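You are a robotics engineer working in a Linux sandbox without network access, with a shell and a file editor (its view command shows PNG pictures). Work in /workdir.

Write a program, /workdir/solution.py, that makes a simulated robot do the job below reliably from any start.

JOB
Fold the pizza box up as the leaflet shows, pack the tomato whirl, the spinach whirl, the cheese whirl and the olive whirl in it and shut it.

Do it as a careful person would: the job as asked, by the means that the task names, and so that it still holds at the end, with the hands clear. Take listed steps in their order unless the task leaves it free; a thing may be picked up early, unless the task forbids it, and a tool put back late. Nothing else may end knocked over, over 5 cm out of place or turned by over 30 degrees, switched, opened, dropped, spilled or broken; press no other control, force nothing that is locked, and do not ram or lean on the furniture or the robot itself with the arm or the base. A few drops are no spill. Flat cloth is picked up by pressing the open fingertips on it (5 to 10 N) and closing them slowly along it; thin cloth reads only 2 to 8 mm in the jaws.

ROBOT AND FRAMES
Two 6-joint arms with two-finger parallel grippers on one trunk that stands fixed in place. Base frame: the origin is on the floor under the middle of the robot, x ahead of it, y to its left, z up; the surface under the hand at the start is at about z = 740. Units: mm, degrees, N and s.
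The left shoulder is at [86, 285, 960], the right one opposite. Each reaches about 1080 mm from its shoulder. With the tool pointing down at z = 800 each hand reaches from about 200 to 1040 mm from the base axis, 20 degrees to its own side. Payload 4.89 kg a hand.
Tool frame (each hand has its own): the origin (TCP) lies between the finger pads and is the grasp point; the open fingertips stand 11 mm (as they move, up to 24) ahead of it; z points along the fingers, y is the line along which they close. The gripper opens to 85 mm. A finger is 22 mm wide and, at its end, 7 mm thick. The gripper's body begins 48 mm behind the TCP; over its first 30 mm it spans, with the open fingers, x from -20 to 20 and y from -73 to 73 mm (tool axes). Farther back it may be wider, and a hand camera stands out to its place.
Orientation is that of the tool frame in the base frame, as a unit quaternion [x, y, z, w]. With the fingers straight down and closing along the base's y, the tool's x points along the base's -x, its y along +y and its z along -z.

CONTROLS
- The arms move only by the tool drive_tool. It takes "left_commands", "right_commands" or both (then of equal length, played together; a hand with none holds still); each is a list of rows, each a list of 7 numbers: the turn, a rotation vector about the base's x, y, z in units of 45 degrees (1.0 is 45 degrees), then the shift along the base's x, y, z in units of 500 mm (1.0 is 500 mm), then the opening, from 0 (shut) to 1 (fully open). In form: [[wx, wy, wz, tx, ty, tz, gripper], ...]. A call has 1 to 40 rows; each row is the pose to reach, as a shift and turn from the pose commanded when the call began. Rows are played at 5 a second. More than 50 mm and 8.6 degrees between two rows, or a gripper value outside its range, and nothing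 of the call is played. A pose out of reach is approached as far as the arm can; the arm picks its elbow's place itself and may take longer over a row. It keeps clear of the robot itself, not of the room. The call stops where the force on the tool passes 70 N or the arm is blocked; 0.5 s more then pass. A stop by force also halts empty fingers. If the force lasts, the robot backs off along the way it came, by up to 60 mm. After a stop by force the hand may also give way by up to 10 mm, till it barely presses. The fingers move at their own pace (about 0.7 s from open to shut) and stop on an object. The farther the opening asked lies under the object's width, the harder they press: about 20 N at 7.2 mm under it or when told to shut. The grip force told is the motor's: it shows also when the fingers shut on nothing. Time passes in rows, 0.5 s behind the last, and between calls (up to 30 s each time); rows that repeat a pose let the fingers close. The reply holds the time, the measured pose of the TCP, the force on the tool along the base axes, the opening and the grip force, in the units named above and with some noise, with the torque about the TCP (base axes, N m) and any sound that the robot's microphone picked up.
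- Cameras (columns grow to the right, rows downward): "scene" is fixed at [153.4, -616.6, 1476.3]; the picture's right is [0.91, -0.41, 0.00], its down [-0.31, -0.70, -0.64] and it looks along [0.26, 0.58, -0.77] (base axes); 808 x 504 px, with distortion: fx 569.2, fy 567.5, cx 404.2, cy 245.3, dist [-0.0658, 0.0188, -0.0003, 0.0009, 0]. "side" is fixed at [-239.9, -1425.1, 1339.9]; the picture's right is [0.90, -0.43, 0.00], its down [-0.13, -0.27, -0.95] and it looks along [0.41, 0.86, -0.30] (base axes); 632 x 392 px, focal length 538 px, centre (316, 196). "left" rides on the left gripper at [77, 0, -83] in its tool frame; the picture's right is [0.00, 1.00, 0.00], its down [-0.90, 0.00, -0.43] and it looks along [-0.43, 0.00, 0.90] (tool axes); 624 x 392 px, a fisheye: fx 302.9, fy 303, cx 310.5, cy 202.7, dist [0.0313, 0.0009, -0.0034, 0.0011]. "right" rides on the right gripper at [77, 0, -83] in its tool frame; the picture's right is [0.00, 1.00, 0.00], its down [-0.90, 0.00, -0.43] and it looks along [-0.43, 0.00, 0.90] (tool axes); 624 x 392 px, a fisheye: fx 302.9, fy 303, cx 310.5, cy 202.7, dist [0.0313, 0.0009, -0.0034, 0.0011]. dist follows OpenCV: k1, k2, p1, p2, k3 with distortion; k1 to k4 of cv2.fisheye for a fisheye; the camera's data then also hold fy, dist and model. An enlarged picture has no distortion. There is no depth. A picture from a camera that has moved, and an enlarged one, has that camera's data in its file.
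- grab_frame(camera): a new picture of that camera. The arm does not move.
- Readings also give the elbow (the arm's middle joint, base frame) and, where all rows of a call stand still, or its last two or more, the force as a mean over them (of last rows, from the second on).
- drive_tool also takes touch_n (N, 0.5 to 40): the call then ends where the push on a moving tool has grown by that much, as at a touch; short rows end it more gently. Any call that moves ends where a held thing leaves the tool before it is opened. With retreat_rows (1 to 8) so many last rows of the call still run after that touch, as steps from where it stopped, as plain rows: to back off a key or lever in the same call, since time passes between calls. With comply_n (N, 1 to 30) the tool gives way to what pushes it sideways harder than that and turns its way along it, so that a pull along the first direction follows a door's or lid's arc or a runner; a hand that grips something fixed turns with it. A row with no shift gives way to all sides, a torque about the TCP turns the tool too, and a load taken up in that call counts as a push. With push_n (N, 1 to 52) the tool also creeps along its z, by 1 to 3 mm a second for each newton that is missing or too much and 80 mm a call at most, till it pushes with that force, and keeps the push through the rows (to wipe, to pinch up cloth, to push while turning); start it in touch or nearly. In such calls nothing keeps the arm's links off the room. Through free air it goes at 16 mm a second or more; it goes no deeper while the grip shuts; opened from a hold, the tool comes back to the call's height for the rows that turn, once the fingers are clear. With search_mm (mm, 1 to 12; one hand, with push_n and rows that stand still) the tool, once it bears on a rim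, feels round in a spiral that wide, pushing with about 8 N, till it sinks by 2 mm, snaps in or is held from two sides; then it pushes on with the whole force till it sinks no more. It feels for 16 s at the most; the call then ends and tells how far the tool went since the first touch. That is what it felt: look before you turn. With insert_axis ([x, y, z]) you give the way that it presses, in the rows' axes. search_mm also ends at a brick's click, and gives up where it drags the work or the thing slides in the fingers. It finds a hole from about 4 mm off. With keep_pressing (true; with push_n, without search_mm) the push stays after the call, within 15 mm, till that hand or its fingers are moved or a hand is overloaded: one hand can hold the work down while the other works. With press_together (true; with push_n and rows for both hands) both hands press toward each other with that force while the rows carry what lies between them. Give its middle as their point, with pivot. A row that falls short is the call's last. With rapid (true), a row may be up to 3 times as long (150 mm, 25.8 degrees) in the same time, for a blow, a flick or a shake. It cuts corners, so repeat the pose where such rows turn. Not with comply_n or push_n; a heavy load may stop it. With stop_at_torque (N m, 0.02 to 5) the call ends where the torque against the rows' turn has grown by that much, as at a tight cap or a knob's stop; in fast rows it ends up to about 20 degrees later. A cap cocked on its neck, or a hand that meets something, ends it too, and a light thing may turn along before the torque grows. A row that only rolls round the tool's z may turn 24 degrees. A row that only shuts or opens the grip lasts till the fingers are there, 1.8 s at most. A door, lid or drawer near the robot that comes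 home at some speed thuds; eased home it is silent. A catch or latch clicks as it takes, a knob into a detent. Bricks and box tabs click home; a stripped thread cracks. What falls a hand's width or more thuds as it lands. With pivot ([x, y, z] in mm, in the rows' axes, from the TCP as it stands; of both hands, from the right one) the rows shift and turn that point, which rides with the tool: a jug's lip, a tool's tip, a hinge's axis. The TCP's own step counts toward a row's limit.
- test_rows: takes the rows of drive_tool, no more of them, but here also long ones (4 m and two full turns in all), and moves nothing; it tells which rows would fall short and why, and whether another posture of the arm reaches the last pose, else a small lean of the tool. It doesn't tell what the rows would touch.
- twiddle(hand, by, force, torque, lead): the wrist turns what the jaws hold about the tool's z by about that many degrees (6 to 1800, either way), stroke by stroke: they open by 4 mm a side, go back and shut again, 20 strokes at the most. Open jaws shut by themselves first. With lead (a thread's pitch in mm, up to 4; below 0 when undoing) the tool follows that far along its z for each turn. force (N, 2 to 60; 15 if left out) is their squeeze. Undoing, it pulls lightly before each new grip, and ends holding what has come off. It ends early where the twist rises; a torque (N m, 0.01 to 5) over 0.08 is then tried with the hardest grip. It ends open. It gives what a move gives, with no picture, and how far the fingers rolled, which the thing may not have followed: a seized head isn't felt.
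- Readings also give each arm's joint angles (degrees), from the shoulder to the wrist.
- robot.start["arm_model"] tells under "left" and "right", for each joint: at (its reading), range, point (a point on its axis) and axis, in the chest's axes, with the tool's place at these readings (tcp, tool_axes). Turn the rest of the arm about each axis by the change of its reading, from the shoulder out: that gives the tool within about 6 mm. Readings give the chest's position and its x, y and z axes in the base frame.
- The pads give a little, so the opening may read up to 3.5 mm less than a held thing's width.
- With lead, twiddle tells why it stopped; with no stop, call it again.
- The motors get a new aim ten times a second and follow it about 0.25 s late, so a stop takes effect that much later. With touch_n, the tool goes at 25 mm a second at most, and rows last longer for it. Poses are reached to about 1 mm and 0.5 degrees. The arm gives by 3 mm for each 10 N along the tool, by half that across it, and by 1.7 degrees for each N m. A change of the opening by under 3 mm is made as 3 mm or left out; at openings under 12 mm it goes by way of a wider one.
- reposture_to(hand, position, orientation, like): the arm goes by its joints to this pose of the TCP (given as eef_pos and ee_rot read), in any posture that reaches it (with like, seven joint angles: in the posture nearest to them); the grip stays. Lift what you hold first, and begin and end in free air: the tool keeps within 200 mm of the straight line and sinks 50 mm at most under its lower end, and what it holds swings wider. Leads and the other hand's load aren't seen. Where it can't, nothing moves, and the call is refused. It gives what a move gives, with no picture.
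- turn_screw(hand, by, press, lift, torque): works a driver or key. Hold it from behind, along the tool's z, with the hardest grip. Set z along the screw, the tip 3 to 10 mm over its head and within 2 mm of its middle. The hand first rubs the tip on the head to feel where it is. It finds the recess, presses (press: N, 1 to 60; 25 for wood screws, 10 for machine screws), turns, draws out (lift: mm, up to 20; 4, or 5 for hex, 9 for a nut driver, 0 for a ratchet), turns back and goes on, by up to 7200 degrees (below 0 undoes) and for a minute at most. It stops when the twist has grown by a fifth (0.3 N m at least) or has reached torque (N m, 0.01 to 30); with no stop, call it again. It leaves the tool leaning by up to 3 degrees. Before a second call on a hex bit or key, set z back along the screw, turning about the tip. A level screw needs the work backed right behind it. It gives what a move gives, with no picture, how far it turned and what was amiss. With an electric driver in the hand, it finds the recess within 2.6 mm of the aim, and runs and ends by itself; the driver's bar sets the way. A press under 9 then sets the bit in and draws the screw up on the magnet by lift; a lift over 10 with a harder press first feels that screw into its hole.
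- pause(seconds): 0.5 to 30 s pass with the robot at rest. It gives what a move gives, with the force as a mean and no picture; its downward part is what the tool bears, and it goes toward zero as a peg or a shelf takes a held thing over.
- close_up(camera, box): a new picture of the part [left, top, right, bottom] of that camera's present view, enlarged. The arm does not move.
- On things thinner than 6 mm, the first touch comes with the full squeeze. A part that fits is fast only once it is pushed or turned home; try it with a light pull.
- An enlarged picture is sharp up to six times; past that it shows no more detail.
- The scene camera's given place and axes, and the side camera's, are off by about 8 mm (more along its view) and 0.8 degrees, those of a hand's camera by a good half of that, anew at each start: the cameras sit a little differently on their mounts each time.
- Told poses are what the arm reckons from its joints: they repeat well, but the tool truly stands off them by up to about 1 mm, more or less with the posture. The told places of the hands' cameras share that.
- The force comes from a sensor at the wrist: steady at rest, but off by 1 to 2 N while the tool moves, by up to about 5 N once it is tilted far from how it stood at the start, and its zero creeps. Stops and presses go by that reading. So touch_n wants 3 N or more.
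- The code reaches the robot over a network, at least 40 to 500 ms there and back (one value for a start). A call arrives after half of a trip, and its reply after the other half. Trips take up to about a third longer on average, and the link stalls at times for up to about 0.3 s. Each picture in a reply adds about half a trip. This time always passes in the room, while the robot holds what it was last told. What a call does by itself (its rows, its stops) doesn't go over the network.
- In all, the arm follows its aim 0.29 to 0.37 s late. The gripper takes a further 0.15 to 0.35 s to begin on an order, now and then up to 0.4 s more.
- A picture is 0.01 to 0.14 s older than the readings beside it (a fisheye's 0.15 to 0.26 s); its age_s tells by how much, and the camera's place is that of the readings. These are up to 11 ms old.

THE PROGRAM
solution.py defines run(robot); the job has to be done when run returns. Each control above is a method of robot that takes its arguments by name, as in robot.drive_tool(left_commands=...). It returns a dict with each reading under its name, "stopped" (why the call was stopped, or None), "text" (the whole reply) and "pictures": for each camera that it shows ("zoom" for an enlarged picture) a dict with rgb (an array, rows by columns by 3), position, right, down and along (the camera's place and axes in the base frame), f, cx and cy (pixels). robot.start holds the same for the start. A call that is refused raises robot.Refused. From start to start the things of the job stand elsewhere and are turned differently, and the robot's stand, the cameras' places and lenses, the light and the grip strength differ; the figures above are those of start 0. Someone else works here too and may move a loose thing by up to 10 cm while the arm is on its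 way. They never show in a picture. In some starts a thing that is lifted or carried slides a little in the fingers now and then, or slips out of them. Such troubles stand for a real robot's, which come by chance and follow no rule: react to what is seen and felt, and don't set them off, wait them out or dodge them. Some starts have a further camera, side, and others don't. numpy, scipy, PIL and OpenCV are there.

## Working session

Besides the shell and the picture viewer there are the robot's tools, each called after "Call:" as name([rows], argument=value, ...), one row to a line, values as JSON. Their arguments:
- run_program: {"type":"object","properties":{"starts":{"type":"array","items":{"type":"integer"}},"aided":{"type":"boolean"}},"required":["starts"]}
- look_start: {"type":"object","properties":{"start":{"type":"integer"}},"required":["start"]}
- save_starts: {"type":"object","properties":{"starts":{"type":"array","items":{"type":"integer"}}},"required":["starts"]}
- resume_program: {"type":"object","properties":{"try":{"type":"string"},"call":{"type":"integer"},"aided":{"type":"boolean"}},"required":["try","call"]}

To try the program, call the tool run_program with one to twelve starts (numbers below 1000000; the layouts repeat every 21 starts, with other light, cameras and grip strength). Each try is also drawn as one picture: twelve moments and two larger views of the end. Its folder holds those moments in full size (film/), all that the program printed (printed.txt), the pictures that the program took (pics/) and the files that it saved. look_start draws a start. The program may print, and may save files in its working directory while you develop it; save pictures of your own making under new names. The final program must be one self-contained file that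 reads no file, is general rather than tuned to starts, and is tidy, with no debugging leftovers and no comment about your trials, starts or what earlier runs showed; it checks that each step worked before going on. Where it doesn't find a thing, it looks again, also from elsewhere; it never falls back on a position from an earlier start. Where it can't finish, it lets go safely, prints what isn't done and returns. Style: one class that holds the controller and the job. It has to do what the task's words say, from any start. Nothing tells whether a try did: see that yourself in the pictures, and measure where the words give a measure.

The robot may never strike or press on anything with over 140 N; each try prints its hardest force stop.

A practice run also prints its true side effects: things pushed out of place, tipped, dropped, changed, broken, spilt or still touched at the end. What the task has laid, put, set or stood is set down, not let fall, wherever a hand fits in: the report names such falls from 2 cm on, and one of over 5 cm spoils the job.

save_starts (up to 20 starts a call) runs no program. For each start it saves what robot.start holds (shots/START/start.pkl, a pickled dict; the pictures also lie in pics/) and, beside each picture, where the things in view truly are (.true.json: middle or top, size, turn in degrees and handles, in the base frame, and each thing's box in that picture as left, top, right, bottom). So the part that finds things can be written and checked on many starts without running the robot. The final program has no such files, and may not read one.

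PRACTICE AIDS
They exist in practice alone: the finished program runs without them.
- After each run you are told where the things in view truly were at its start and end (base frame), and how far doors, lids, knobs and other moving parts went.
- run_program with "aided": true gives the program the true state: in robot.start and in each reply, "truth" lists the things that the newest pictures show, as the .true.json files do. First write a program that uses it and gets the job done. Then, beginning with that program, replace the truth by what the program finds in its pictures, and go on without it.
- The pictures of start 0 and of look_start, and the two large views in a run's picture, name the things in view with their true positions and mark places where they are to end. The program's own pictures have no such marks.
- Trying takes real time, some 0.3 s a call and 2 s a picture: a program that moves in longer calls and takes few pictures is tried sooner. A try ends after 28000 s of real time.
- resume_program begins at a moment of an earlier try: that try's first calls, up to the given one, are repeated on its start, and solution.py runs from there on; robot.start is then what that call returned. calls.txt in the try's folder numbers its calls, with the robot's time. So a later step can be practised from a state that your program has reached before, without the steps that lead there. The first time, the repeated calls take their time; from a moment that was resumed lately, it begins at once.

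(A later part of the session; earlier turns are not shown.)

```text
truly, at the start (base frame, mm): pizza box middle [801.0, 53.0, 741.0], turned 167.0 degrees; tomato whirl middle [688.0, 401.0, 761.0], turned 32.0 degrees; pizza box inside top [801.0, 51.0, 743.0], turned 167.0 degrees; spinach whirl middle [614.0, 356.0, 761.0], turned 102.0 degrees; cheese whirl middle [735.0, 325.0, 761.0], turned 172.0 degrees; olive whirl middle [662.0, 280.0, 761.0], turned -118.0 degrees; pizza box right back ear middle [673.0, -30.0, 741.0], turned to 0.0 degrees (shut 90.0, open 0.0); pizza box right lid wing middle [658.0, -139.0, 741.0], turned to 0.0 degrees (shut 90.0, open 0.0); pizza box right side middle [698.0, 77.0, 741.0], turned to 0.0 degrees (shut 90.0, open 0.0); cooling board middle [675.0, 340.0, 745.0], turned 32.0 degrees; pizza box back wall middle [776.0, -55.0, 741.0], turned to -0.0 degrees (shut 90.0, open 0.0); pizza box lid middle [752.0, -158.0, 741.0], turned to 0.0 degrees (shut 90.0, open 0.0); pizza box right front ear middle [724.0, 186.0, 741.0], turned to -0.0 degrees (shut 90.0, open 0.0); pizza box lid flap middle [728.0, -256.0, 741.0], turned to 0.0 degrees (shut 90.0, open 0.0); pizza box front wall middle [827.0, 160.0, 741.0], turned to -0.0 degrees (shut 90.0, open 0.0); pizza box left back ear middle [879.0, -79.0, 741.0], turned to 0.0 degrees (shut 90.0, open 0.0)
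truly, at the end (base frame, mm): pizza box middle [646.0, -7.0, 741.0], turned -179.0 degrees; tomato whirl middle [680.0, -42.0, 754.0], turned -16.0 degrees; pizza box inside top [646.0, -9.0, 743.0], turned -179.0 degrees; spinach whirl middle [621.0, -52.0, 754.0], turned -44.0 degrees; cheese whirl middle [679.0, 24.0, 754.0], turned 124.0 degrees; olive whirl middle [612.0, 23.0, 754.0], turned -165.0 degrees; cooling board middle [675.0, 340.0, 745.0], turned 32.0 degrees; pizza box right back ear middle [592.0, -89.0, 766.0], turned to 94.3 degrees (shut 90.0, open 0.0); pizza box right front ear middle [592.0, 75.0, 766.0], turned to 89.6 degrees (shut 90.0, open 0.0); pizza box wall top middle [645.0, 76.0, 790.0], turned to 89.9 degrees (shut 90.0, open 0.0); pizza box back wall middle [647.0, -94.0, 766.0], turned to 90.6 degrees (shut 90.0, open 0.0); pizza box front wall middle [645.0, 79.0, 766.0], turned to 89.4 degrees (shut 90.0, open 0.0); pizza box inner wall middle [645.0, 72.0, 766.0], turned to 89.2 degrees (shut 90.0, open 0.0); pizza box lid flap middle [645.0, 68.0, 763.0], turned to 90.7 degrees (shut 90.0, open 0.0); pizza box right lid wing middle [568.0, -10.0, 767.0], turned to 87.8 degrees (shut 90.0, open 0.0); pizza box right side middle [564.0, -8.0, 766.0], turned to 89.6 degrees (shut 90.0, open 0.0)
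truly, parts that move: pizza box right back ear turns from 90 (shut) to 0 (open) degrees: 0 at the start, -28.5 to 161.4 on the way, 94.3 at the end; pizza box right lid wing turns from 90 (shut) to 0 (open) degrees: 0 at the start, 0 to 102.5 on the way, 87.8 at the end; pizza box right side turns from 90 (shut) to 0 (open) degrees: 0 at the start, 0 to 146.9 on the way, 89.6 at the end; pizza box back wall turns from 90 (shut) to 0 (open) degrees: -0 at the start, -1.2 to 90.7 on the way, 90.6 at the end; pizza box lid turns from 90 (shut) to 0 (open) degrees: 0 at the start, -4.4 to 91.7 on the way, 91.7 at the end; pizza box right front ear turns from 90 (shut) to 0 (open) degrees: -0 at the start, -28.5 to 148.6 on the way, 89.6 at the end; pizza box lid flap turns from 90 (shut) to 0 (open) degrees: 0 at the start, 0 to 154.4 on the way, 90.7 at the end; pizza box front wall turns from 90 (shut) to 0 (open) degrees: -0 at the start, -0.1 to 90.6 on the way, 89.4 at the end
spinach whirl: it does not stay in the fingers
spinach whirl: stopped in row 6 (left hand): the force on the tool changed by as much as was asked; the commanded pose now lies on the row's line, as far along as the tool got
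spinach whirl: stopped in row 5 (left hand): the force on the tool changed by as much as was asked; the commanded pose now lies on the row's line, as far along as the tool got
The box is folded, packed and shut.

start 1057: the program ran to its end; ended at 819 s after 383 calls; force stops 0; side effects: none; picture: runs/084_start1057/film.png
truly, at the start (base frame, mm): pizza box middle [703.0, -394.0, 741.0], turned 155.0 degrees; tomato whirl middle [935.0, -159.0, 761.0], turned -77.0 degrees; pizza box inside top [702.0, -396.0, 743.0], turned 155.0 degrees; spinach whirl middle [915.0, -75.0, 761.0], turned -7.0 degrees; cheese whirl middle [847.0, -180.0, 761.0], turned 63.0 degrees; olive whirl middle [827.0, -96.0, 761.0], turned 133.0 degrees; pizza box lid middle [610.0, -590.0, 741.0], turned to 0.0 degrees (shut 90.0, open 0.0); pizza box back wall middle [655.0, -495.0, 741.0], turned to -0.0 degrees (shut 90.0, open 0.0); pizza box right lid wing middle [522.0, -552.0, 741.0], turned to 0.0 degrees (shut 90.0, open 0.0); pizza box right back ear middle [560.0, -449.0, 741.0], turned to 0.0 degrees (shut 90.0, open 0.0); pizza box left lid wing middle [695.0, -634.0, 741.0], turned to 0.0 degrees (shut 90.0, open 0.0); pizza box left back ear middle [751.0, -539.0, 741.0], turned to 0.0 degrees (shut 90.0, open 0.0); pizza box lid flap middle [567.0, -681.0, 741.0], turned to 0.0 degrees (shut 90.0, open 0.0); pizza box right side middle [607.0, -349.0, 741.0], turned to 0.0 degrees (shut 90.0, open 0.0); pizza box left side middle [798.0, -440.0, 741.0], turned to 0.0 degrees (shut 90.0, open 0.0); box leaflet middle [923.0, -583.0, 873.0], turned -118.0 degrees
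truly, at the end (base frame, mm): pizza box middle [587.0, -296.0, 741.0], turned 144.0 degrees; tomato whirl middle [592.0, -343.0, 754.0], turned -33.0 degrees; pizza box inside top [586.0, -297.0, 743.0], turned 144.0 degrees; spinach whirl middle [541.0, -304.0, 754.0], turned 22.0 degrees; cheese whirl middle [631.0, -289.0, 754.0], turned 114.0 degrees; olive whirl middle [580.0, -251.0, 754.0], turned 178.0 degrees; pizza box right back ear middle [495.0, -329.0, 766.0], turned to 94.8 degrees (shut 90.0, open 0.0); pizza box back wall middle [536.0, -366.0, 766.0], turned to 90.3 degrees (shut 90.0, open 0.0); pizza box right lid wing middle [523.0, -252.0, 767.0], turned to 87.8 degrees (shut 90.0, open 0.0); pizza box right side middle [521.0, -248.0, 766.0], turned to 89.6 degrees (shut 90.0, open 0.0); pizza box lid middle [584.0, -300.0, 786.0], turned to 92.0 degrees (shut 90.0, open 0.0); pizza box left back ear middle [584.0, -393.0, 766.0], turned to 96.5 degrees (shut 90.0, open 0.0); pizza box wall top middle [636.0, -228.0, 790.0], turned to 89.8 degrees (shut 90.0, open 0.0); pizza box right front ear middle [594.0, -198.0, 766.0], turned to 89.6 degrees (shut 90.0, open 0.0); pizza box left lid wing middle [649.0, -344.0, 767.0], turned to 87.8 degrees (shut 90.0, open 0.0); pizza box left side middle [653.0, -344.0, 766.0], turned to 89.7 degrees (shut 90.0, open 0.0)
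truly, parts that move: pizza box lid turns from 90 (shut) to 0 (open) degrees: 0 at the start, -3.5 to 92 on the way, 92 at the end; pizza box back wall turns from 90 (shut) to 0 (open) degrees: -0 at the start, -1 to 90.7 on the way, 90.3 at the end; pizza box right lid wing turns from 90 (shut) to 0 (open) degrees: 0 at the start, 0 to 107 on the way, 87.8 at the end; pizza box right back ear turns from 90 (shut) to 0 (open) degrees: 0 at the start, -27.9 to 163.4 on the way, 94.8 at the end; pizza box left lid wing turns from 90 (shut) to 0 (open) degrees: 0 at the start, 0 to 101.7 on the way, 87.8 at the end; pizza box left back ear turns from 90 (shut) to 0 (open) degrees: 0 at the start, -27.5 to 166 on the way, 96.5 at the end; pizza box lid flap turns from 90 (shut) to 0 (open) degrees: 0 at the start, 0 to 153.9 on the way, 90.1 at the end; pizza box right side turns from 90 (shut) to 0 (open) degrees: 0 at the start, 0 to 146.8 on the way, 89.6 at the end
The box is folded, packed and shut.

start 1061: the program ran to its end; ended at 62 s after 28 calls; force stops 0; side effects: none; picture: runs/084_start1061/film.png
truly, at the start (base frame, mm): pizza box middle [622.0, -404.0, 741.0], turned 131.0 degrees; tomato whirl middle [823.0, -160.0, 761.0], turned 160.0 degrees; pizza box inside top [621.0, -405.0, 743.0], turned 131.0 degrees; spinach whirl middle [904.0, -190.0, 761.0], turned -130.0 degrees; cheese whirl middle [854.0, -76.0, 761.0], turned -60.0 degrees; olive whirl middle [935.0, -105.0, 761.0], turned 10.0 degrees; pizza box back wall middle [539.0, -477.0, 741.0], turned to -0.0 degrees (shut 90.0, open 0.0); pizza box left back ear middle [609.0, -556.0, 741.0], turned to 0.0 degrees (shut 90.0, open 0.0); pizza box left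 side middle [692.0, -483.0, 741.0], turned to 0.0 degrees (shut 90.0, open 0.0); pizza box right back ear middle [470.0, -397.0, 741.0], turned to 0.0 degrees (shut 90.0, open 0.0); pizza box lid middle [460.0, -547.0, 741.0], turned to 0.0 degrees (shut 90.0, open 0.0); pizza box right side middle [553.0, -324.0, 741.0], turned to 0.0 degrees (shut 90.0, open 0.0); pizza box left lid wing middle [521.0, -620.0, 741.0], turned to 0.0 degrees (shut 90.0, open 0.0); pizza box right lid wing middle [395.0, -477.0, 741.0], turned to 0.0 degrees (shut 90.0, open 0.0); pizza box front wall middle [706.0, -330.0, 741.0], turned to -0.0 degrees (shut 90.0, open 0.0); pizza box left front ear middle [777.0, -409.0, 741.0], turned to -0.0 degrees (shut 90.0, open 0.0)
truly, at the end (base frame, mm): pizza box middle [622.0, -404.0, 741.0], turned 131.0 degrees; tomato whirl middle [823.0, -160.0, 761.0], turned 160.0 degrees; pizza box inside top [621.0, -405.0, 743.0], turned 131.0 degrees; spinach whirl middle [904.0, -190.0, 761.0], turned -130.0 degrees; cheese whirl middle [854.0, -76.0, 761.0], turned -60.0 degrees; olive whirl middle [935.0, -105.0, 761.0], turned 10.0 degrees; pizza box right back ear middle [470.0, -397.0, 741.0], turned to 0.0 degrees (shut 90.0, open 0.0); pizza box right side middle [553.0, -324.0, 741.0], turned to 0.0 degrees (shut 90.0, open 0.0); pizza box right lid wing middle [395.0, -477.0, 741.0], turned to 0.0 degrees (shut 90.0, open 0.0); pizza box back wall middle [539.0, -477.0, 741.0], turned to -0.0 degrees (shut 90.0, open 0.0); pizza box lid middle [460.0, -547.0, 741.0], turned to 0.0 degrees (shut 90.0, open 0.0); pizza box right front ear middle [637.0, -250.0, 741.0], turned to -0.0 degrees (shut 90.0, open 0.0); pizza box lid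 flap middle [384.0, -613.0, 741.0], turned to 0.0 degrees (shut 90.0, open 0.0); pizza box front wall middle [706.0, -330.0, 741.0], turned to -0.0 degrees (shut 90.0, open 0.0); pizza box left back ear middle [609.0, -556.0, 741.0], turned to 0.0 degrees (shut 90.0, open 0.0); pizza box wall top middle [726.0, -312.0, 741.0], turned to -0.0 degrees (shut 90.0, open 0.0)
truly, parts that move: pizza box back wall turns from 90 (shut) to 0 (open) degrees: -0 at the start, -0 to -0 on the way, -0 at the end; pizza box left back ear turns from 90 (shut) to 0 (open) degrees: 0 at the start, 0 to 0 on the way, 0 at the end; pizza box left side turns from 90 (shut) to 0 (open) degrees: 0 at the start, 0 to 0 on the way, 0 at the end; pizza box right back ear turns from 90 (shut) to 0 (open) degrees: 0 at the start, 0 to 0 on the way, 0 at the end; pizza box lid turns from 90 (shut) to 0 (open) degrees: 0 at the start, 0 to 0 on the way, 0 at the end; pizza box right side turns from 90 (shut) to 0 (open) degrees: 0 at the start, 0 to 0 on the way, 0 at the end; pizza box left lid wing turns from 90 (shut) to 0 (open) degrees: 0 at the start, 0 to 0 on the way, 0 at the end; pizza box right lid wing turns from 90 (shut) to 0 (open) degrees: 0 at the start, 0 to 0 on the way, 0 at the end
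finding the blank: not to be seen: olive whirl
Not done: finding the blank, far side, near side, far back ear, near back ear, far front ear, near front ear, front wall, inner wall, back wall raised, back wall up, lid laid back, far wing, near wing, flap, lid, tomato whirl, spinach whirl, cheese whirl, olive whirl, wings in, lid shut.
```

```bash
cd /workdir; ls; wc -l src/*; ls runs/084_start1061 runs/084_start1061/pics; cat runs/084_start1061/printed.txt; cat runs/084_start1061/calls.txt
```

```text
__pycache__
build.sh
dev
last.sh
m.png
m_leaf.png
m_scene0.png
m_scene1.png
mk.sh
pics
r_a.png
r_b.png
r_c.png
res.sh
runs
shots
snap
solution.py
src
start0
  192 src/a_head.py
  164 src/b_class.py
  127 src/c_plan.py
  161 src/d_vision.py
   89 src/d_wfind.py
  334 src/e_steps.py
  349 src/f_job.py
  107 src/z_dev.py
 1523 total
runs/084_start1061:
calls.txt
film
film.png
pics
printed.txt
solution.py

runs/084_start1061/pics:
000_left.json
000_left.png
000_right.json
000_right.png
000_scene.json
000_scene.png
000_side.json
000_side.png
003_left.json
003_left.png
004_right.json
004_right.png
007_left.json
007_left.png
008_right.json
008_right.png
010_left.json
010_left.png
011_right.json
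011_right.png
014_left.json
014_left.png
016_left.json
016_left.png
019_left.json
019_left.png
021_left.json
021_left.png
025_right.json
025_right.png
029_right.json
029_right.png
033_right.json
033_right.png
finding the blank: not to be seen: olive whirl
Not done: finding the blank, far side, near side, far back ear, near back ear, far front ear, near front ear, front wall, inner wall, back wall raised, back wall up, lid laid back, far wing, near wing, flap, lid, tomato whirl, spinach whirl, cheese whirl, olive whirl, wings in, lid shut.
1 13.2 s drive_tool
2 13.3 s grab_frame
3 13.5 s grab_frame
4 18.5 s drive_tool
5 18.6 s grab_frame
6 18.8 s grab_frame
7 21.9 s drive_tool
8 22.0 s grab_frame
9 22.2 s grab_frame
10 30.2 s drive_tool
11 30.3 s grab_frame
12 33.1 s drive_tool
13 33.2 s grab_frame
14 36.7 s drive_tool
15 36.8 s grab_frame
16 39.7 s drive_tool
17 39.8 s grab_frame
18 44.2 s drive_tool
19 47.2 s drive_tool
20 47.3 s grab_frame
21 49.2 s drive_tool
22 52.5 s drive_tool
23 52.6 s grab_frame
24 54.7 s drive_tool
25 57.3 s drive_tool
26 57.4 s grab_frame
27 59.3 s drive_tool
28 62.1 s drive_tool
```

```bash
cd /workdir; cat src/d_wfind.py; cat src/f_job.py
```

```text
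    def find_box(self, views, spans, step):
        """Looks for the box within the spans (x, y, yaw) round its last place, from coarse to fine."""
        spans, step = vec(*spans), vec(step, step, step / 3)
        while step[0] > 4:
            counts = np.ceil(spans / step)
            self.search(views, **{name: self.state[name] + np.arange(-count, count + 1) * size
                                  for name, count, size in zip(PLACE, counts, step)})
            spans, step = step, step / 2

    def find_table_edge(self, views, origin, headings):
        """The heading and distance of a table edge near a point on the table: a long, sharp drop in light."""
        depths, sideways = np.arange(-480, -30, 3.), np.arange(-400, 401, 16.)
        best, edge = 0, None
        for heading in headings:
            inward, along, _ = turn(Z, heading).T
            votes = 0
            for view in views:
                pixels = self.project(view, origin + depths[:, None, None] * inward + sideways[:, None] * along)
                light = self.sample(view.rgb[..., 2], pixels, 1.)
                bare = self.sample(view.seen * (view.card < .5), pixels) > .9
                drop = 1 - light[:-3] / light[3:]
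                drop -= np.maximum(np.abs(np.roll(drop, -4, 0)), 0)
                votes = np.maximum(votes, np.clip(drop * 5, 0, 1) * bare[3:] * bare[:-3])
            votes = np.convolve(votes.sum(1), np.ones(3) / 3, 'same')
            if votes.max() > best:
                best, edge = votes.max(), (heading, origin @ inward + depths[votes.argmax()] + 4.5)
        return edge if best > 9 else None

    def find_whirls(self, view):
        """The whirls in a picture, by name, and the plain undersides: round, more orange than what lies about them."""
        pitch, steps = 1.5, np.arange(-220, 221)
        camera = self.camera_pose(view.camera, view.data, self.state)[0]
        points = camera * (X + Y) + TABLE * Z + pitch * (steps[:, None, None] * X + steps[:, None] * Y)
        slant = length((points - camera)[..., :2]) / (camera[2] - TABLE)
        height = np.where(self.inside(points, 85), IN_BOX, ON_BOARD)[..., None]
        low, middle, top = (self.project(view, points + (height + rise) * Z) for rise in (-7, 0, 7))
        radius = pitch * np.hypot(*np.mgrid[-26:27, -26:27])

        def mean(image, inner, outer):
            ring = (inner <= radius) & (radius <= outer)
            return cv2.filter2D(image.astype(np.float32), -1, ring / ring.sum())

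        dough = np.log(view.rgb[..., 0]) + 2 * np.clip(view.tint, 0, .7)
        dough = np.min([cv2.morphologyEx(self.sample(dough, pixels), cv2.MORPH_CLOSE, np.ones((3, 3)))
                        for pixels in (low, top)], 0)
        in_sight = ((mean(self.sample(view.seen, middle), 0, 24) > .8)
                    & (mean(self.sample(view.seen, top), 0, 16) > .95)
                    & (mean(dough > 0, 0, 33) > .98)
                    & (slant < np.where(self.inside(points), .9, 1.4)))
        orange = mean(self.sample(view.tint, middle) > .52, 0, 24) > .75
        contrast = (mean(dough, 21, 25) - mean(dough, 29, 33)) * orange * in_sight
        colours = np.stack([self.sample(view.rgb[..., i], top, 4.) for i in range(3)], -1)
        logs = np.log(colours)
        pattern = length(logs - cv2.GaussianBlur(logs, (0, 0), 3))
        richness = logs[..., 0] - logs[..., 2] + pattern
        centres, undersides, misfits = [], [], np.zeros((0, len(HUES)))
        while contrast.max() > .2:
            centre = points[np.unravel_index(contrast.argmax(), contrast.shape)]
            distance = length(points - centre)
            face, whole = distance < 16, in_sight[distance < 2.5].all()
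            hue = -np.diff(np.log(colours[face].mean(0)))
            if whole and np.median(richness[face]) > .77 and (contrast.max() > .55 or self.inside(centre)):
                if np.median(pattern[face]) < .08 and length(hue - UNDERSIDE_HUE) < .1:
                    undersides.append(centre)
                else:
                    centres.append(centre)
                    misfits = np.vstack([misfits, [length(hue - known) for known in HUES.values()]])
            contrast[distance < 48] = 0
        return {list(HUES)[kind]: centres[index] for index, kind in zip(*linear_sum_assignment(misfits))
                if misfits[index, kind] < min(.15, misfits[index].min() + .03)}, undersides

    def note_whirls(self, view):
        """Takes note of the whirls in a picture and returns their names. One on its face is the one last handled."""
        found, undersides = self.find_whirls(view)
        if self.handled in found:
            self.face_down = None
        elif self.handled and undersides:
            self.face_down, found[self.handled] = self.handled, undersides[0]
        self.whirls.update(found)
        return set(found)

    def in_box_frame(self, points):
        axes, origin = self.box_frame()
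        return (points - origin) @ axes

    def inside(self, points, within=62):
        """Whether points in the base frame lie over the box's floor."""
        return np.abs(self.in_box_frame(points))[..., :2].max(-1) < within

    # ---------------------------------------------------------------- looking about

    def measure(self, views, changed=()):
        """Fits the box's place and its bent panels to the pictures; returns the share of its outline that fits."""
        for name in changed:
            self.search(views, **{name: [self.state[name], *range(0, 110, 8)]})
        bent = {name: 10 if name in changed else 3 for name in PANELS if self.state[name] or name in changed}
        return self.fit(views, {'x': 4, 'y': 4, 'yaw': 2, **bent})

    def locate(self, *guesses):
        """Looks at the box, from elsewhere if need be, with guesses at its folds. Says whether it lies as it did."""
        before, place, stood = dict(self.state), self.place(), dict(self.stands)
        for attempt in range(4):
            if attempt:
                self.travel(**{hand: self.box_lookout(hand, self.hold, 120 + 30 * attempt, 40 * (attempt - 2))
                               for hand in HANDS if hand != self.holder or attempt == 3})
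            views, fits = self.look(), []
            for moved, angles in product((False, True), guesses or [{}]):
                if fits and max(fit[0] for fit in fits) > (.78 if moved else .9):
                    break
                self.state = {**before, **angles}
                if moved:
                    self.find_box(views, (120, 120, 30), 40)
                fits.append((self.measure(views, angles) - .025 * len(fits), self.state))
            support, self.state = max(fits, key=lambda fit: fit[0])
            if support > .62:
                if 0 < attempt < 3:
                    self.travel(**{hand: stood[hand] for hand in HANDS if hand != self.holder})
                return attempt < 3 and length(self.place() - place) < 8
            self.state = before
        raise Trouble('the box is not to be seen as it should be')

    def survey(self):
        """Finds the blank, learns how the hand cameras sit on their mounts, and finds the table's edge."""
        first = [self.make_view(camera, self.robot.start['pictures'][camera]) for camera in ('scene', *HANDS)]
        for swivels in ((-60, 60, 0), (-40, 70, 15), (-70, 40, -15)):
            self.state.update(zip(PLACE, WORKSPACE_MIDDLE))
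            self.find_box(first, (300, 420, 60), 60)
            views = []
            for swivel, above in zip(swivels, (170, 130, 90)):
                self.travel(**{hand: self.box_lookout(hand, above=above, swivel=END[hand] * swivel) for hand in HANDS})
                views += self.look()
            self.find_box(views, (20, 20, 6), 20)
            mounts = {(hand, i): 5 if i < 3 else .7 for hand in HANDS for i in range(6)}
            support = self.fit(views, {'x': 15, 'y': 15, 'yaw': 5, **mounts})
            self.table_edge = self.find_table_edge(views, self.box_frame()[1], np.arange(-70, 71, 1.))
            if support > .85 and self.table_edge:
                self.wall = self.wall_limit(self.table_edge[0])
                return views
            first = views[-2:] + self.look(['scene'])
        raise Trouble('the blank or the table is not to be seen')

    def look_over(self, place, swivel=0):
        """Takes the nearer hand, its fingers open, over a place on the table and the other one out of its way."""
        def distance(hand):
            return length(ARM_BASE[hand] - place) + length(self.pose(hand)[0] - place) / 2 - 60 * END[hand]

        hand = min(HANDS, key=distance)
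        self.travel_alone(hand, self.lookout(hand, place, 150, swivel)._replace(grip=85))
        return hand

    def seek_whirls(self, names):
        """Looks where the whirls were last seen and then about the table, till the named ones are found."""
        heading, distance = self.table_edge
        inward, along, _ = turn(Z, heading).T
        beside = self.box_frame()[1] @ along
        places = [self.whirls[name] for name in names if name in self.whirls][:1]
        sweep = (220, 340), (120, 200), (300, 420), (100, 420), (250, 120), (100, 0), (220, -250)
        places += [(distance + depth) * inward + (beside + offset) * along + TABLE * Z for depth, offset in sweep]
        missing = set(names)
        for place, swivel in zip(places, cycle((0, 40, -40))):
            missing -= self.note_whirls(*self.look([self.look_over(place, swivel)]))
            if not missing:
                return
        raise Trouble(f'not to be seen: {", ".join(sorted(missing))} whirl')

    # ---------------------------------------------------------------- making room

    def best_place(self, steps):
        """The place for the blank at which all steps are best reached, clear of the whirls and the table's back."""
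        heading, distance = self.table_edge
        inward, along, _ = turn(Z, heading).T
        start = self.place()
        grid = np.array(list(product(np.arange(80, 126, 15), np.arange(-150, 151, 15), np.arange(-24, 25, 4))))
        centres = (distance + grid[:, :1]) * inward + (start[:2] @ along[:2] + grid[:, 1:2]) * along
        places = np.column_stack([centres[:, :2], heading + grid[:, 2]])
        cost = (120 - grid[:, 0]) / 10 + np.abs(grid[:, 1]) / 50 + np.abs(grid[:, 2]) / 4

        def outline(places, points):
            return self.placed({'box': (points, np.eye(3), 0)}, places)['box'][0]

        cost += 5 * shortfall(distance + 265 - (outline(places, self.rim[::3]) @ inward).max(1), 10)
        cost += 5 * shortfall(outline(places, vec(-30, -170, 0)[None])[:, 0] @ inward - distance, 30)
        whirls = np.array(list(self.whirls.values()))
        for t, wanted in ((.3, 60), (.6, 70), (1, 95)):
            gap = self.gap(outline(start + t * (places - start), self.rim[::3]), np.zeros(1), whirls, 0)
            cost += 10 * shortfall(gap, wanted)
        total = cost
        for count, thorough in ((500, False), (30, True)):
            keep = np.argsort(total)[:count]
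            places, cost, total, angles = places[keep], cost[keep], cost[keep], dict(FLAT)
            for step in steps:
                total = total + np.min([rating for _, rating in self.ratings(step, angles, places, 3, thorough)], 0)
                angles.update(step.leaves)
        return places[total.argmin()]

    def drag_to(self, goal):
        """Slides the flat blank to its working place."""
        step = Step('drag', self.plan_drag, dict(across=(-30, 10, 50), left_swing=(0, 30, 60), right_swing=(0, 30)))
        for _ in range(4):
            if (np.abs(goal - self.place()) < (10, 10, 2.5)).all():
                return
            with self.guarded('sliding the blank'):
                down, = step.planner(self.state, **self.choose(step, np.linspace(self.place(), goal, 7))).moves
                self.approach(down)
                self.play(down)
                path = np.linspace(self.place(), goal, 7)
                self.go(Move(**{hand: [self.in_base(ways[-1]._replace(step=12), place) for place in path]
                                for hand, ways in moving(down).items()}))
                self.state.update(zip(PLACE, goal))
            self.travel(**{hand: self.box_lookout(hand) for hand in HANDS})
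            self.locate()

    def make_ready(self):
        """Finds the things of the job and the table's left end, and lays the blank where both arms reach it well."""
        views = self.survey()
        self.seek_whirls(HUES)
        heading = self.table_edge[0]
        end = self.find_table_edge(views + self.views, np.mean(list(self.whirls.values()), 0), [heading - 90])
        self.wall = self.wall_limit(heading, -end[1] if end else 0)
        self.drag_to(self.best_place(self.folding_steps() + self.closing_steps()))

    # ---------------------------------------------------------------- folding

    @contextmanager
    def guarded(self, what, **openings):
        """Where something goes wrong, says so, opens the fingers as told and gently lifts all but a holding hand."""
        try:
            yield
        except Trouble as trouble:
            print(f'{what}: {trouble}')
            ways = {hand: way._replace(grip=max(way.grip, openings.get(hand, 0)))
                    for hand, way in self.stands.items() if hand != self.holder}
            with suppress(Trouble):
                self.go(Move(**{hand: [raised(way, 1), raised(way, 15, 5), raised(way, 70, 25)]
                                for hand, way in ways.items()}))

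    def approach(self, move, watch=None):
        """Takes the hands to where a move begins, and follows the box if it has been moved meanwhile."""
        for _ in range(3):
            goals = {hand: self.in_base(ways[0]) for hand, ways in moving(move).items()}
            lookouts = {hand: self.box_lookout(hand, watch) for hand in HANDS if watch and hand not in goals}
            self.travel(**goals, **lookouts)
            if self.holder or self.locate():
                return
        raise Trouble('the box does not keep still')

    def take_hold(self, hand, hold):
        """Puts a hand down on the box to hold it, while the other one watches."""
        if hand == self.holder and np.allclose(hold.point, self.hold.point) and np.allclose(hold.axes, self.hold.axes):
            return
        down = Move(**{hand: [raised(hold, 100), raised(hold, 55)]})
        self.approach(down, hold)
        self.play(down, Move(**{hand: [raised(hold, 12)]}, touch=8), Move(**{hand: [hold]}))
        self.holder, self.hold = hand, hold
        if not self.locate():
            self.holder = self.hold = None
            raise Trouble('the box has moved')

    def work(self, step):
        """Does a step, looks at the result, and does it again if need be: in another way, unless it is getting on."""
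        self.heard, failed = '', []
        for _ in range(7):
            before, played = {name: self.state[name] for name in step.leaves}, False
            choices = self.choose(step, failed=failed)
            plan = partial(step.planner, **choices)
            holder, hold, _ = first = plan(self.state)
            with self.guarded(step.name, **{hand: widest for hand, (_, _, widest) in self.tracks(first).items()}):
                if holder:
                    self.take_hold(holder, hold)
                self.approach(plan(self.state).moves[0])
                self.play(*plan(self.state).moves)
                played = True
            self.travel(**{hand: self.box_lookout(hand, self.hold) for hand in HANDS if hand != self.holder})
            guesses = (step.leaves, before) if played else (before, step.leaves)
            self.locate(*guesses, *filter(None, [step.halfway]))
            standing = all(low <= self.state[name] <= high for name, (low, high) in step.limits.items())
            if standing and step.sound in self.heard:
                return
            if not played or all(self.state[name] < before[name] + 2 for name in step.limits):
                failed.append(choices)
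        raise Trouble('it does not stay as it should')

    # ---------------------------------------------------------------- packing

    def other_whirls(self, name):
        return self.in_box_frame(np.array([place for other, place in self.whirls.items() if other != name]))

    def packed(self, name):
        """Whether a whirl lies face up in a corner of the box, where it leaves room for the others."""
        off_middle = np.abs(self.in_box_frame(self.whirls[name]) - SPOTS.mean(0))[:2]
        return name != self.face_down and self.inside(self.whirls[name]) and off_middle.min() > 24

    def free_corner(self, name):
        gaps = length(SPOTS[:, None] - self.other_whirls(name)).min(1)
        return SPOTS[np.argmax(np.minimum(gaps, 55))]

    def grip_choices(self, name):
        """The hands and the directions from which a whirl can be taken without touching the others or the box."""
        rim = self.in_box_frame(self.rim_points(self.state)[1]) * vec(1, 1, .3)
        azimuths = np.array(sorted(range(100, 261, 20), key=lambda azimuth: abs(azimuth - 189)))
        jaws = np.array([[turn(Z, azimuth) @ (side * 43 * Y) for side in (1, -1)] for azimuth in azimuths])
        fingers = self.in_box_frame(self.whirls[name]) + jaws, np.zeros(1)
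        room = np.minimum(self.gap(*fingers, self.other_whirls(name), 27), self.gap(*fingers, rim, 2))
        roomy = azimuths[room >= min(17, room.max() - 2)]
        return dict(hand=HANDS, azimuth=roomy, lean=range(0, 31, 5), turned=(45, -45))

    def firmly_held(self, hand):
        """Whether the fingers hold a whirl, by readings that have come to rest."""
        for _ in range(6):
            opening = self.reading[hand + '_opening']
            self.call('pause', seconds=.5)
            if self.holds_whirl(hand) and abs(self.reading[hand + '_opening'] - opening) < .7:
                return True
        return False

    def convey(self, hand, move):
        """Plays a move with a whirl in the fingers, and goes on after a slip if the whirl is still in them."""
        for _ in range(3):
            done = False
            with suppress(Slip):
                self.play(move)
                done = True
            if not self.firmly_held(hand):
                break
            if done:
                return
        raise Trouble('it does not stay in the fingers')

    def set_down(self, hand):
        """Lowers a held whirl till it lies, and lets it go."""
        tcp, axes = self.pose(hand)
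        down = Move(**{hand: [Way(tcp * (X + Y) + (TABLE + 26.5) * Z, axes, 0 * Z, SOFT_GRIP, step=5)]}, touch=5)
        with suppress(Trouble):
            for _ in range(3):
                with suppress(Slip):
                    self.go(down)
                    break
        way = self.stands[hand]._replace(grip=60)
        self.go(Move(**{hand: [*[way] * 5, raised(way, 35, 15), raised(way, 90)]}))

    def close_in(self, name, spot):
        """Brings a hand close over a whirl till two looks agree; returns the choices for taking it to a spot."""
        planner = partial(self.plan_whirl, name, spot)
        for _ in range(4):
            choices = self.choose(Step(name, planner, self.grip_choices(name)))
            hand, plan = choices['hand'], partial(planner, self.state, **choices)
            self.travel_alone(hand, self.in_base(getattr(plan().moves[0], hand)[0]))
            for leeway in (15, 5):
                source = self.whirls[name]
                self.play(plan().moves[1])
                if name not in self.note_whirls(*self.look([hand])):
                    self.seek_whirls([name])
                    break
                if length(self.whirls[name] - source) > leeway:
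                    break
            else:
                return choices
        raise Trouble('it does not stay where it is seen')

    def carry(self, name, spot):
        """Takes a whirl to a spot, looking before it sets it down. If that cannot be done, puts it back."""
        choices = self.close_in(name, spot)
        hand, source, self.handled = choices['hand'], self.whirls[name], name
        over, near, down, grip, lift, bring = self.plan_whirl(name, spot, self.state, **choices).moves
        hover = self.in_base(getattr(over, hand)[0])
        self.play(near, down)
        try:
            for move in (grip, lift, bring):
                self.convey(hand, move)
            if not self.locate():
                self.approach(bring)
            self.convey(hand, bring)
        except Trouble:
            if self.firmly_held(hand):
                self.travel(**{hand: hover._replace(point=source + 80 * Z, grip=SOFT_GRIP)})
                self.set_down(hand)
            raise
        else:
            self.set_down(hand)
        finally:
            self.whirls[name] = self.pose(hand)[0] * (X + Y) + TABLE * Z

    def turn_over(self, name):
        """Lays a whirl that has fallen on its face before the box, and turns it face up there."""
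        self.carry(name, TURNING_SPOT)
        choices = self.choose(Step(name, self.plan_turn_over, dict(hand=HANDS, azimuth=(-90, -75, -105))))
        hand, moves = choices['hand'], self.plan_turn_over(self.state, **choices).moves
        with self.guarded(f'turning the {name} whirl over', **{hand: 68}):
            self.travel_alone(hand, self.in_base(getattr(moves[0], hand)[0]))
            for move in moves:
                if getattr(move, hand)[0].grip == SOFT_GRIP:
                    self.convey(hand, move)
                else:
                    self.play(move)
        self.seek_whirls([name])
        if self.face_down:
            raise Trouble('it still lies on its face')

    def pack(self, name):
        """Packs a whirl, and sees to it that those before it still lie as they should."""
        names = list(HUES)[:list(HUES).index(name) + 1]
        for _ in range(7):
            with self.guarded(f'{name} whirl'):
                if self.face_down:
                    self.turn_over(self.face_down)
                self.carry(name, self.free_corner(name))
            hand = self.look_over(self.box_frame()[1])
            self.locate()
            found = self.note_whirls(self.views[HANDS.index(hand)])
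            if set(names) - found:
                self.seek_whirls([other for other in names if other not in found])
            name = next((other for other in names if not self.packed(other)), None)
            if not name:
                return
        raise Trouble('it does not get into the box')

    # ---------------------------------------------------------------- the job

    def do_job(self):
        tasks = [('finding the blank', self.make_ready),
                 *((step.name, partial(self.work, step)) for step in self.folding_steps()),
                 *((f'{name} whirl', partial(self.pack, name)) for name in HUES),
                 *((step.name, partial(self.work, step)) for step in self.closing_steps())]
        for index, (name, task) in enumerate(tasks):
            try:
                task()
            except Trouble as trouble:
                print(f'{name}: {trouble}\nNot done: {", ".join(name for name, _ in tasks[index:])}.')
                break
        else:
            print('The box is folded, packed and shut.')
        with suppress(Trouble):
            self.travel(**{hand: self.parked(hand) for hand in HANDS})


def run(robot):
    PizzaBoxPacker(robot).do_job()
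```

```bash
cd /workdir; cat dev/mont.py; cat dev/offl.py; python dev/mont.py 3 620 runs/084_start1061/pics/000_scene.png runs/084_start1061/pics/01[469]_left.png runs/084_start1061/pics/021_left.png runs/084_start1061/pics/025_right.png runs/084_start1061/pics/029_right.png runs/084_start1061/pics/033_right.png
```

```text
import sys,glob
from PIL import Image, ImageDraw
def mont(fs,out,cols=2,w=800):
    ims=[Image.open(f).convert('RGB') for f in fs]
    h=max(int(im.size[1]*w/im.size[0]) for im in ims)
    rows=(len(ims)+cols-1)//cols
    W=Image.new('RGB',(cols*w,rows*h))
    for i,(im,f) in enumerate(zip(ims,fs)):
        im=im.resize((w,int(im.size[1]*w/im.size[0])),Image.LANCZOS)
        ImageDraw.Draw(im).text((3,3),f.split('/')[-1],fill=(255,255,0))
        W.paste(im,((i%cols)*w,(i//cols)*h))
    W.save(out)
if __name__=='__main__':
    cols,w=int(sys.argv[1]),int(sys.argv[2]); mont(sys.argv[3:],'/workdir/m.png',cols,w)
import json,glob,sys,pickle,time,os
from PIL import Image
src=''.join(open(f).read() for f in sorted(glob.glob('/workdir/src/[a-y]_*.py')))
exec(compile(src,'src','exec'))
np.set_printoptions(precision=1,suppress=True,linewidth=200)
class Fake:
    def __init__(s,start): s.start=start
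def shot(s):
    st=pickle.load(open(f'/workdir/shots/{s}/start.pkl','rb')); return PizzaBoxPacker(Fake(st)),st
def truth(s):
    T={}
    for f in glob.glob(f'/workdir/shots/{s}/pics/*.true.json'):
        for t in json.load(open(f))['things']: T[t['name']]=t
    return T
def overlay(j,v,scale=1):
    im=cv2.resize(v.data['rgb'],None,fx=scale,fy=scale,interpolation=cv2.INTER_CUBIC).astype(np.float32)
    im=np.clip(im*(200/np.percentile(im,95)),0,255); s=cv2.resize(v.seen,None,fx=scale,fy=scale); im[...,2]+=60*(1-s); im=np.clip(im,0,255).astype(np.uint8)
    P=j.rim_points(j.state); u=j.project(v,P)
    for p in u[1]: cv2.circle(im,tuple(np.round(((p+.5)*scale-.5)).astype(int)),0,(255,255,255),-1)
    face,idx,n,t,ok=j.find_edges(v,P,4); q=u[face,idx]; m=t-dot(q,n)
    for p,o,mm in zip(q,ok,m): cv2.circle(im,tuple(np.round(((p+.5)*scale-.5)).astype(int)),1,(0,255,0) if o and abs(mm)<2.5 else (255,0,0),-1)
    return im
def grid(ims,cols,out='/workdir/m.png'):
    h=max(i.shape[0] for i in ims); w=max(i.shape[1] for i in ims); W=np.zeros((h*((len(ims)+cols-1)//cols),w*cols,3),np.uint8)
    for k,i in enumerate(ims): W[k//cols*h:k//cols*h+i.shape[0],k%cols*w:k%cols*w+i.shape[1]]=i
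    Image.fromarray(W).save(out)
def load(f):
    c=json.load(open(f[:-4]+'.json')); c['rgb']=np.array(Image.open(f).convert('RGB'))
    for k in ('position','right','down','along'): c[k]=np.array(c[k])
    return c
def at_pic(j,cam,c):
    "sets the reading of that hand from its camera's place"
    ax=np.array([c['right'],c['down'],c['along']]).T; M=np.array([[0,1,0],[-.903,0,-.43],[-.43,0,.903]]).T
    R=ax@M.T; p=c['position']-R@[77,0,-83]
    j.reading=dict(j.reading); j.reading[cam+'_eef_pos']=p; j.reading[cam+'_ee_rot']=Rotation.from_matrix(R).as_quat()
def noted(run):
    "yields (call, job, views, truth) for each look of a run"
    notes=pickle.load(open(f'/workdir/runs/{run}/notes.pkl','rb'))
    grabs=[int(l.split()[0]) for l in open(f'/workdir/runs/{run}/calls.txt') if 'grab_frame' in l]
    pics=[f for f in sorted(glob.glob(f'/workdir/runs/{run}/pics/*.png')) if not os.path.basename(f).startswith('000')]
    pics.sort(key=lambda f:int(os.path.basename(f).split('_')[0]))
    by=dict(zip(grabs,pics)); white=first_white(run)
    for call in sorted(notes):
        n=notes[call]; fs=[by[c] for c in (call-1,call) if c in by]
        if not fs: continue
        j=PizzaBoxPacker(Fake(n['reading'])); j.state.update(n['state']); j.white=dict(n.get('white') or white); j.whirls=dict(n['whirls']); j.table_edge=n['edge']
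        j.holder,j.hold=n['holder'],n['hold'] and Way(*n['hold'])
        yield call,j,(lambda j=j,fs=fs:[j.make_view(f.split('_')[-1][:-4],load(f)) for f in fs]),n['truth']
def first_white(run):
    out={}
    for cam in (*HANDS,'scene'):
        f=f'/workdir/runs/{run}/pics/000_{cam}.png'
        if not os.path.exists(f): continue
        rgb=cv2.GaussianBlur(load(f)['rgb'].astype(np.float32),(0,0),.6)+4
        out[cam]=PizzaBoxPacker.colour_cast(rgb[rgb.max(2)>=.3*np.percentile(rgb.max(2),90)])
    return out
```

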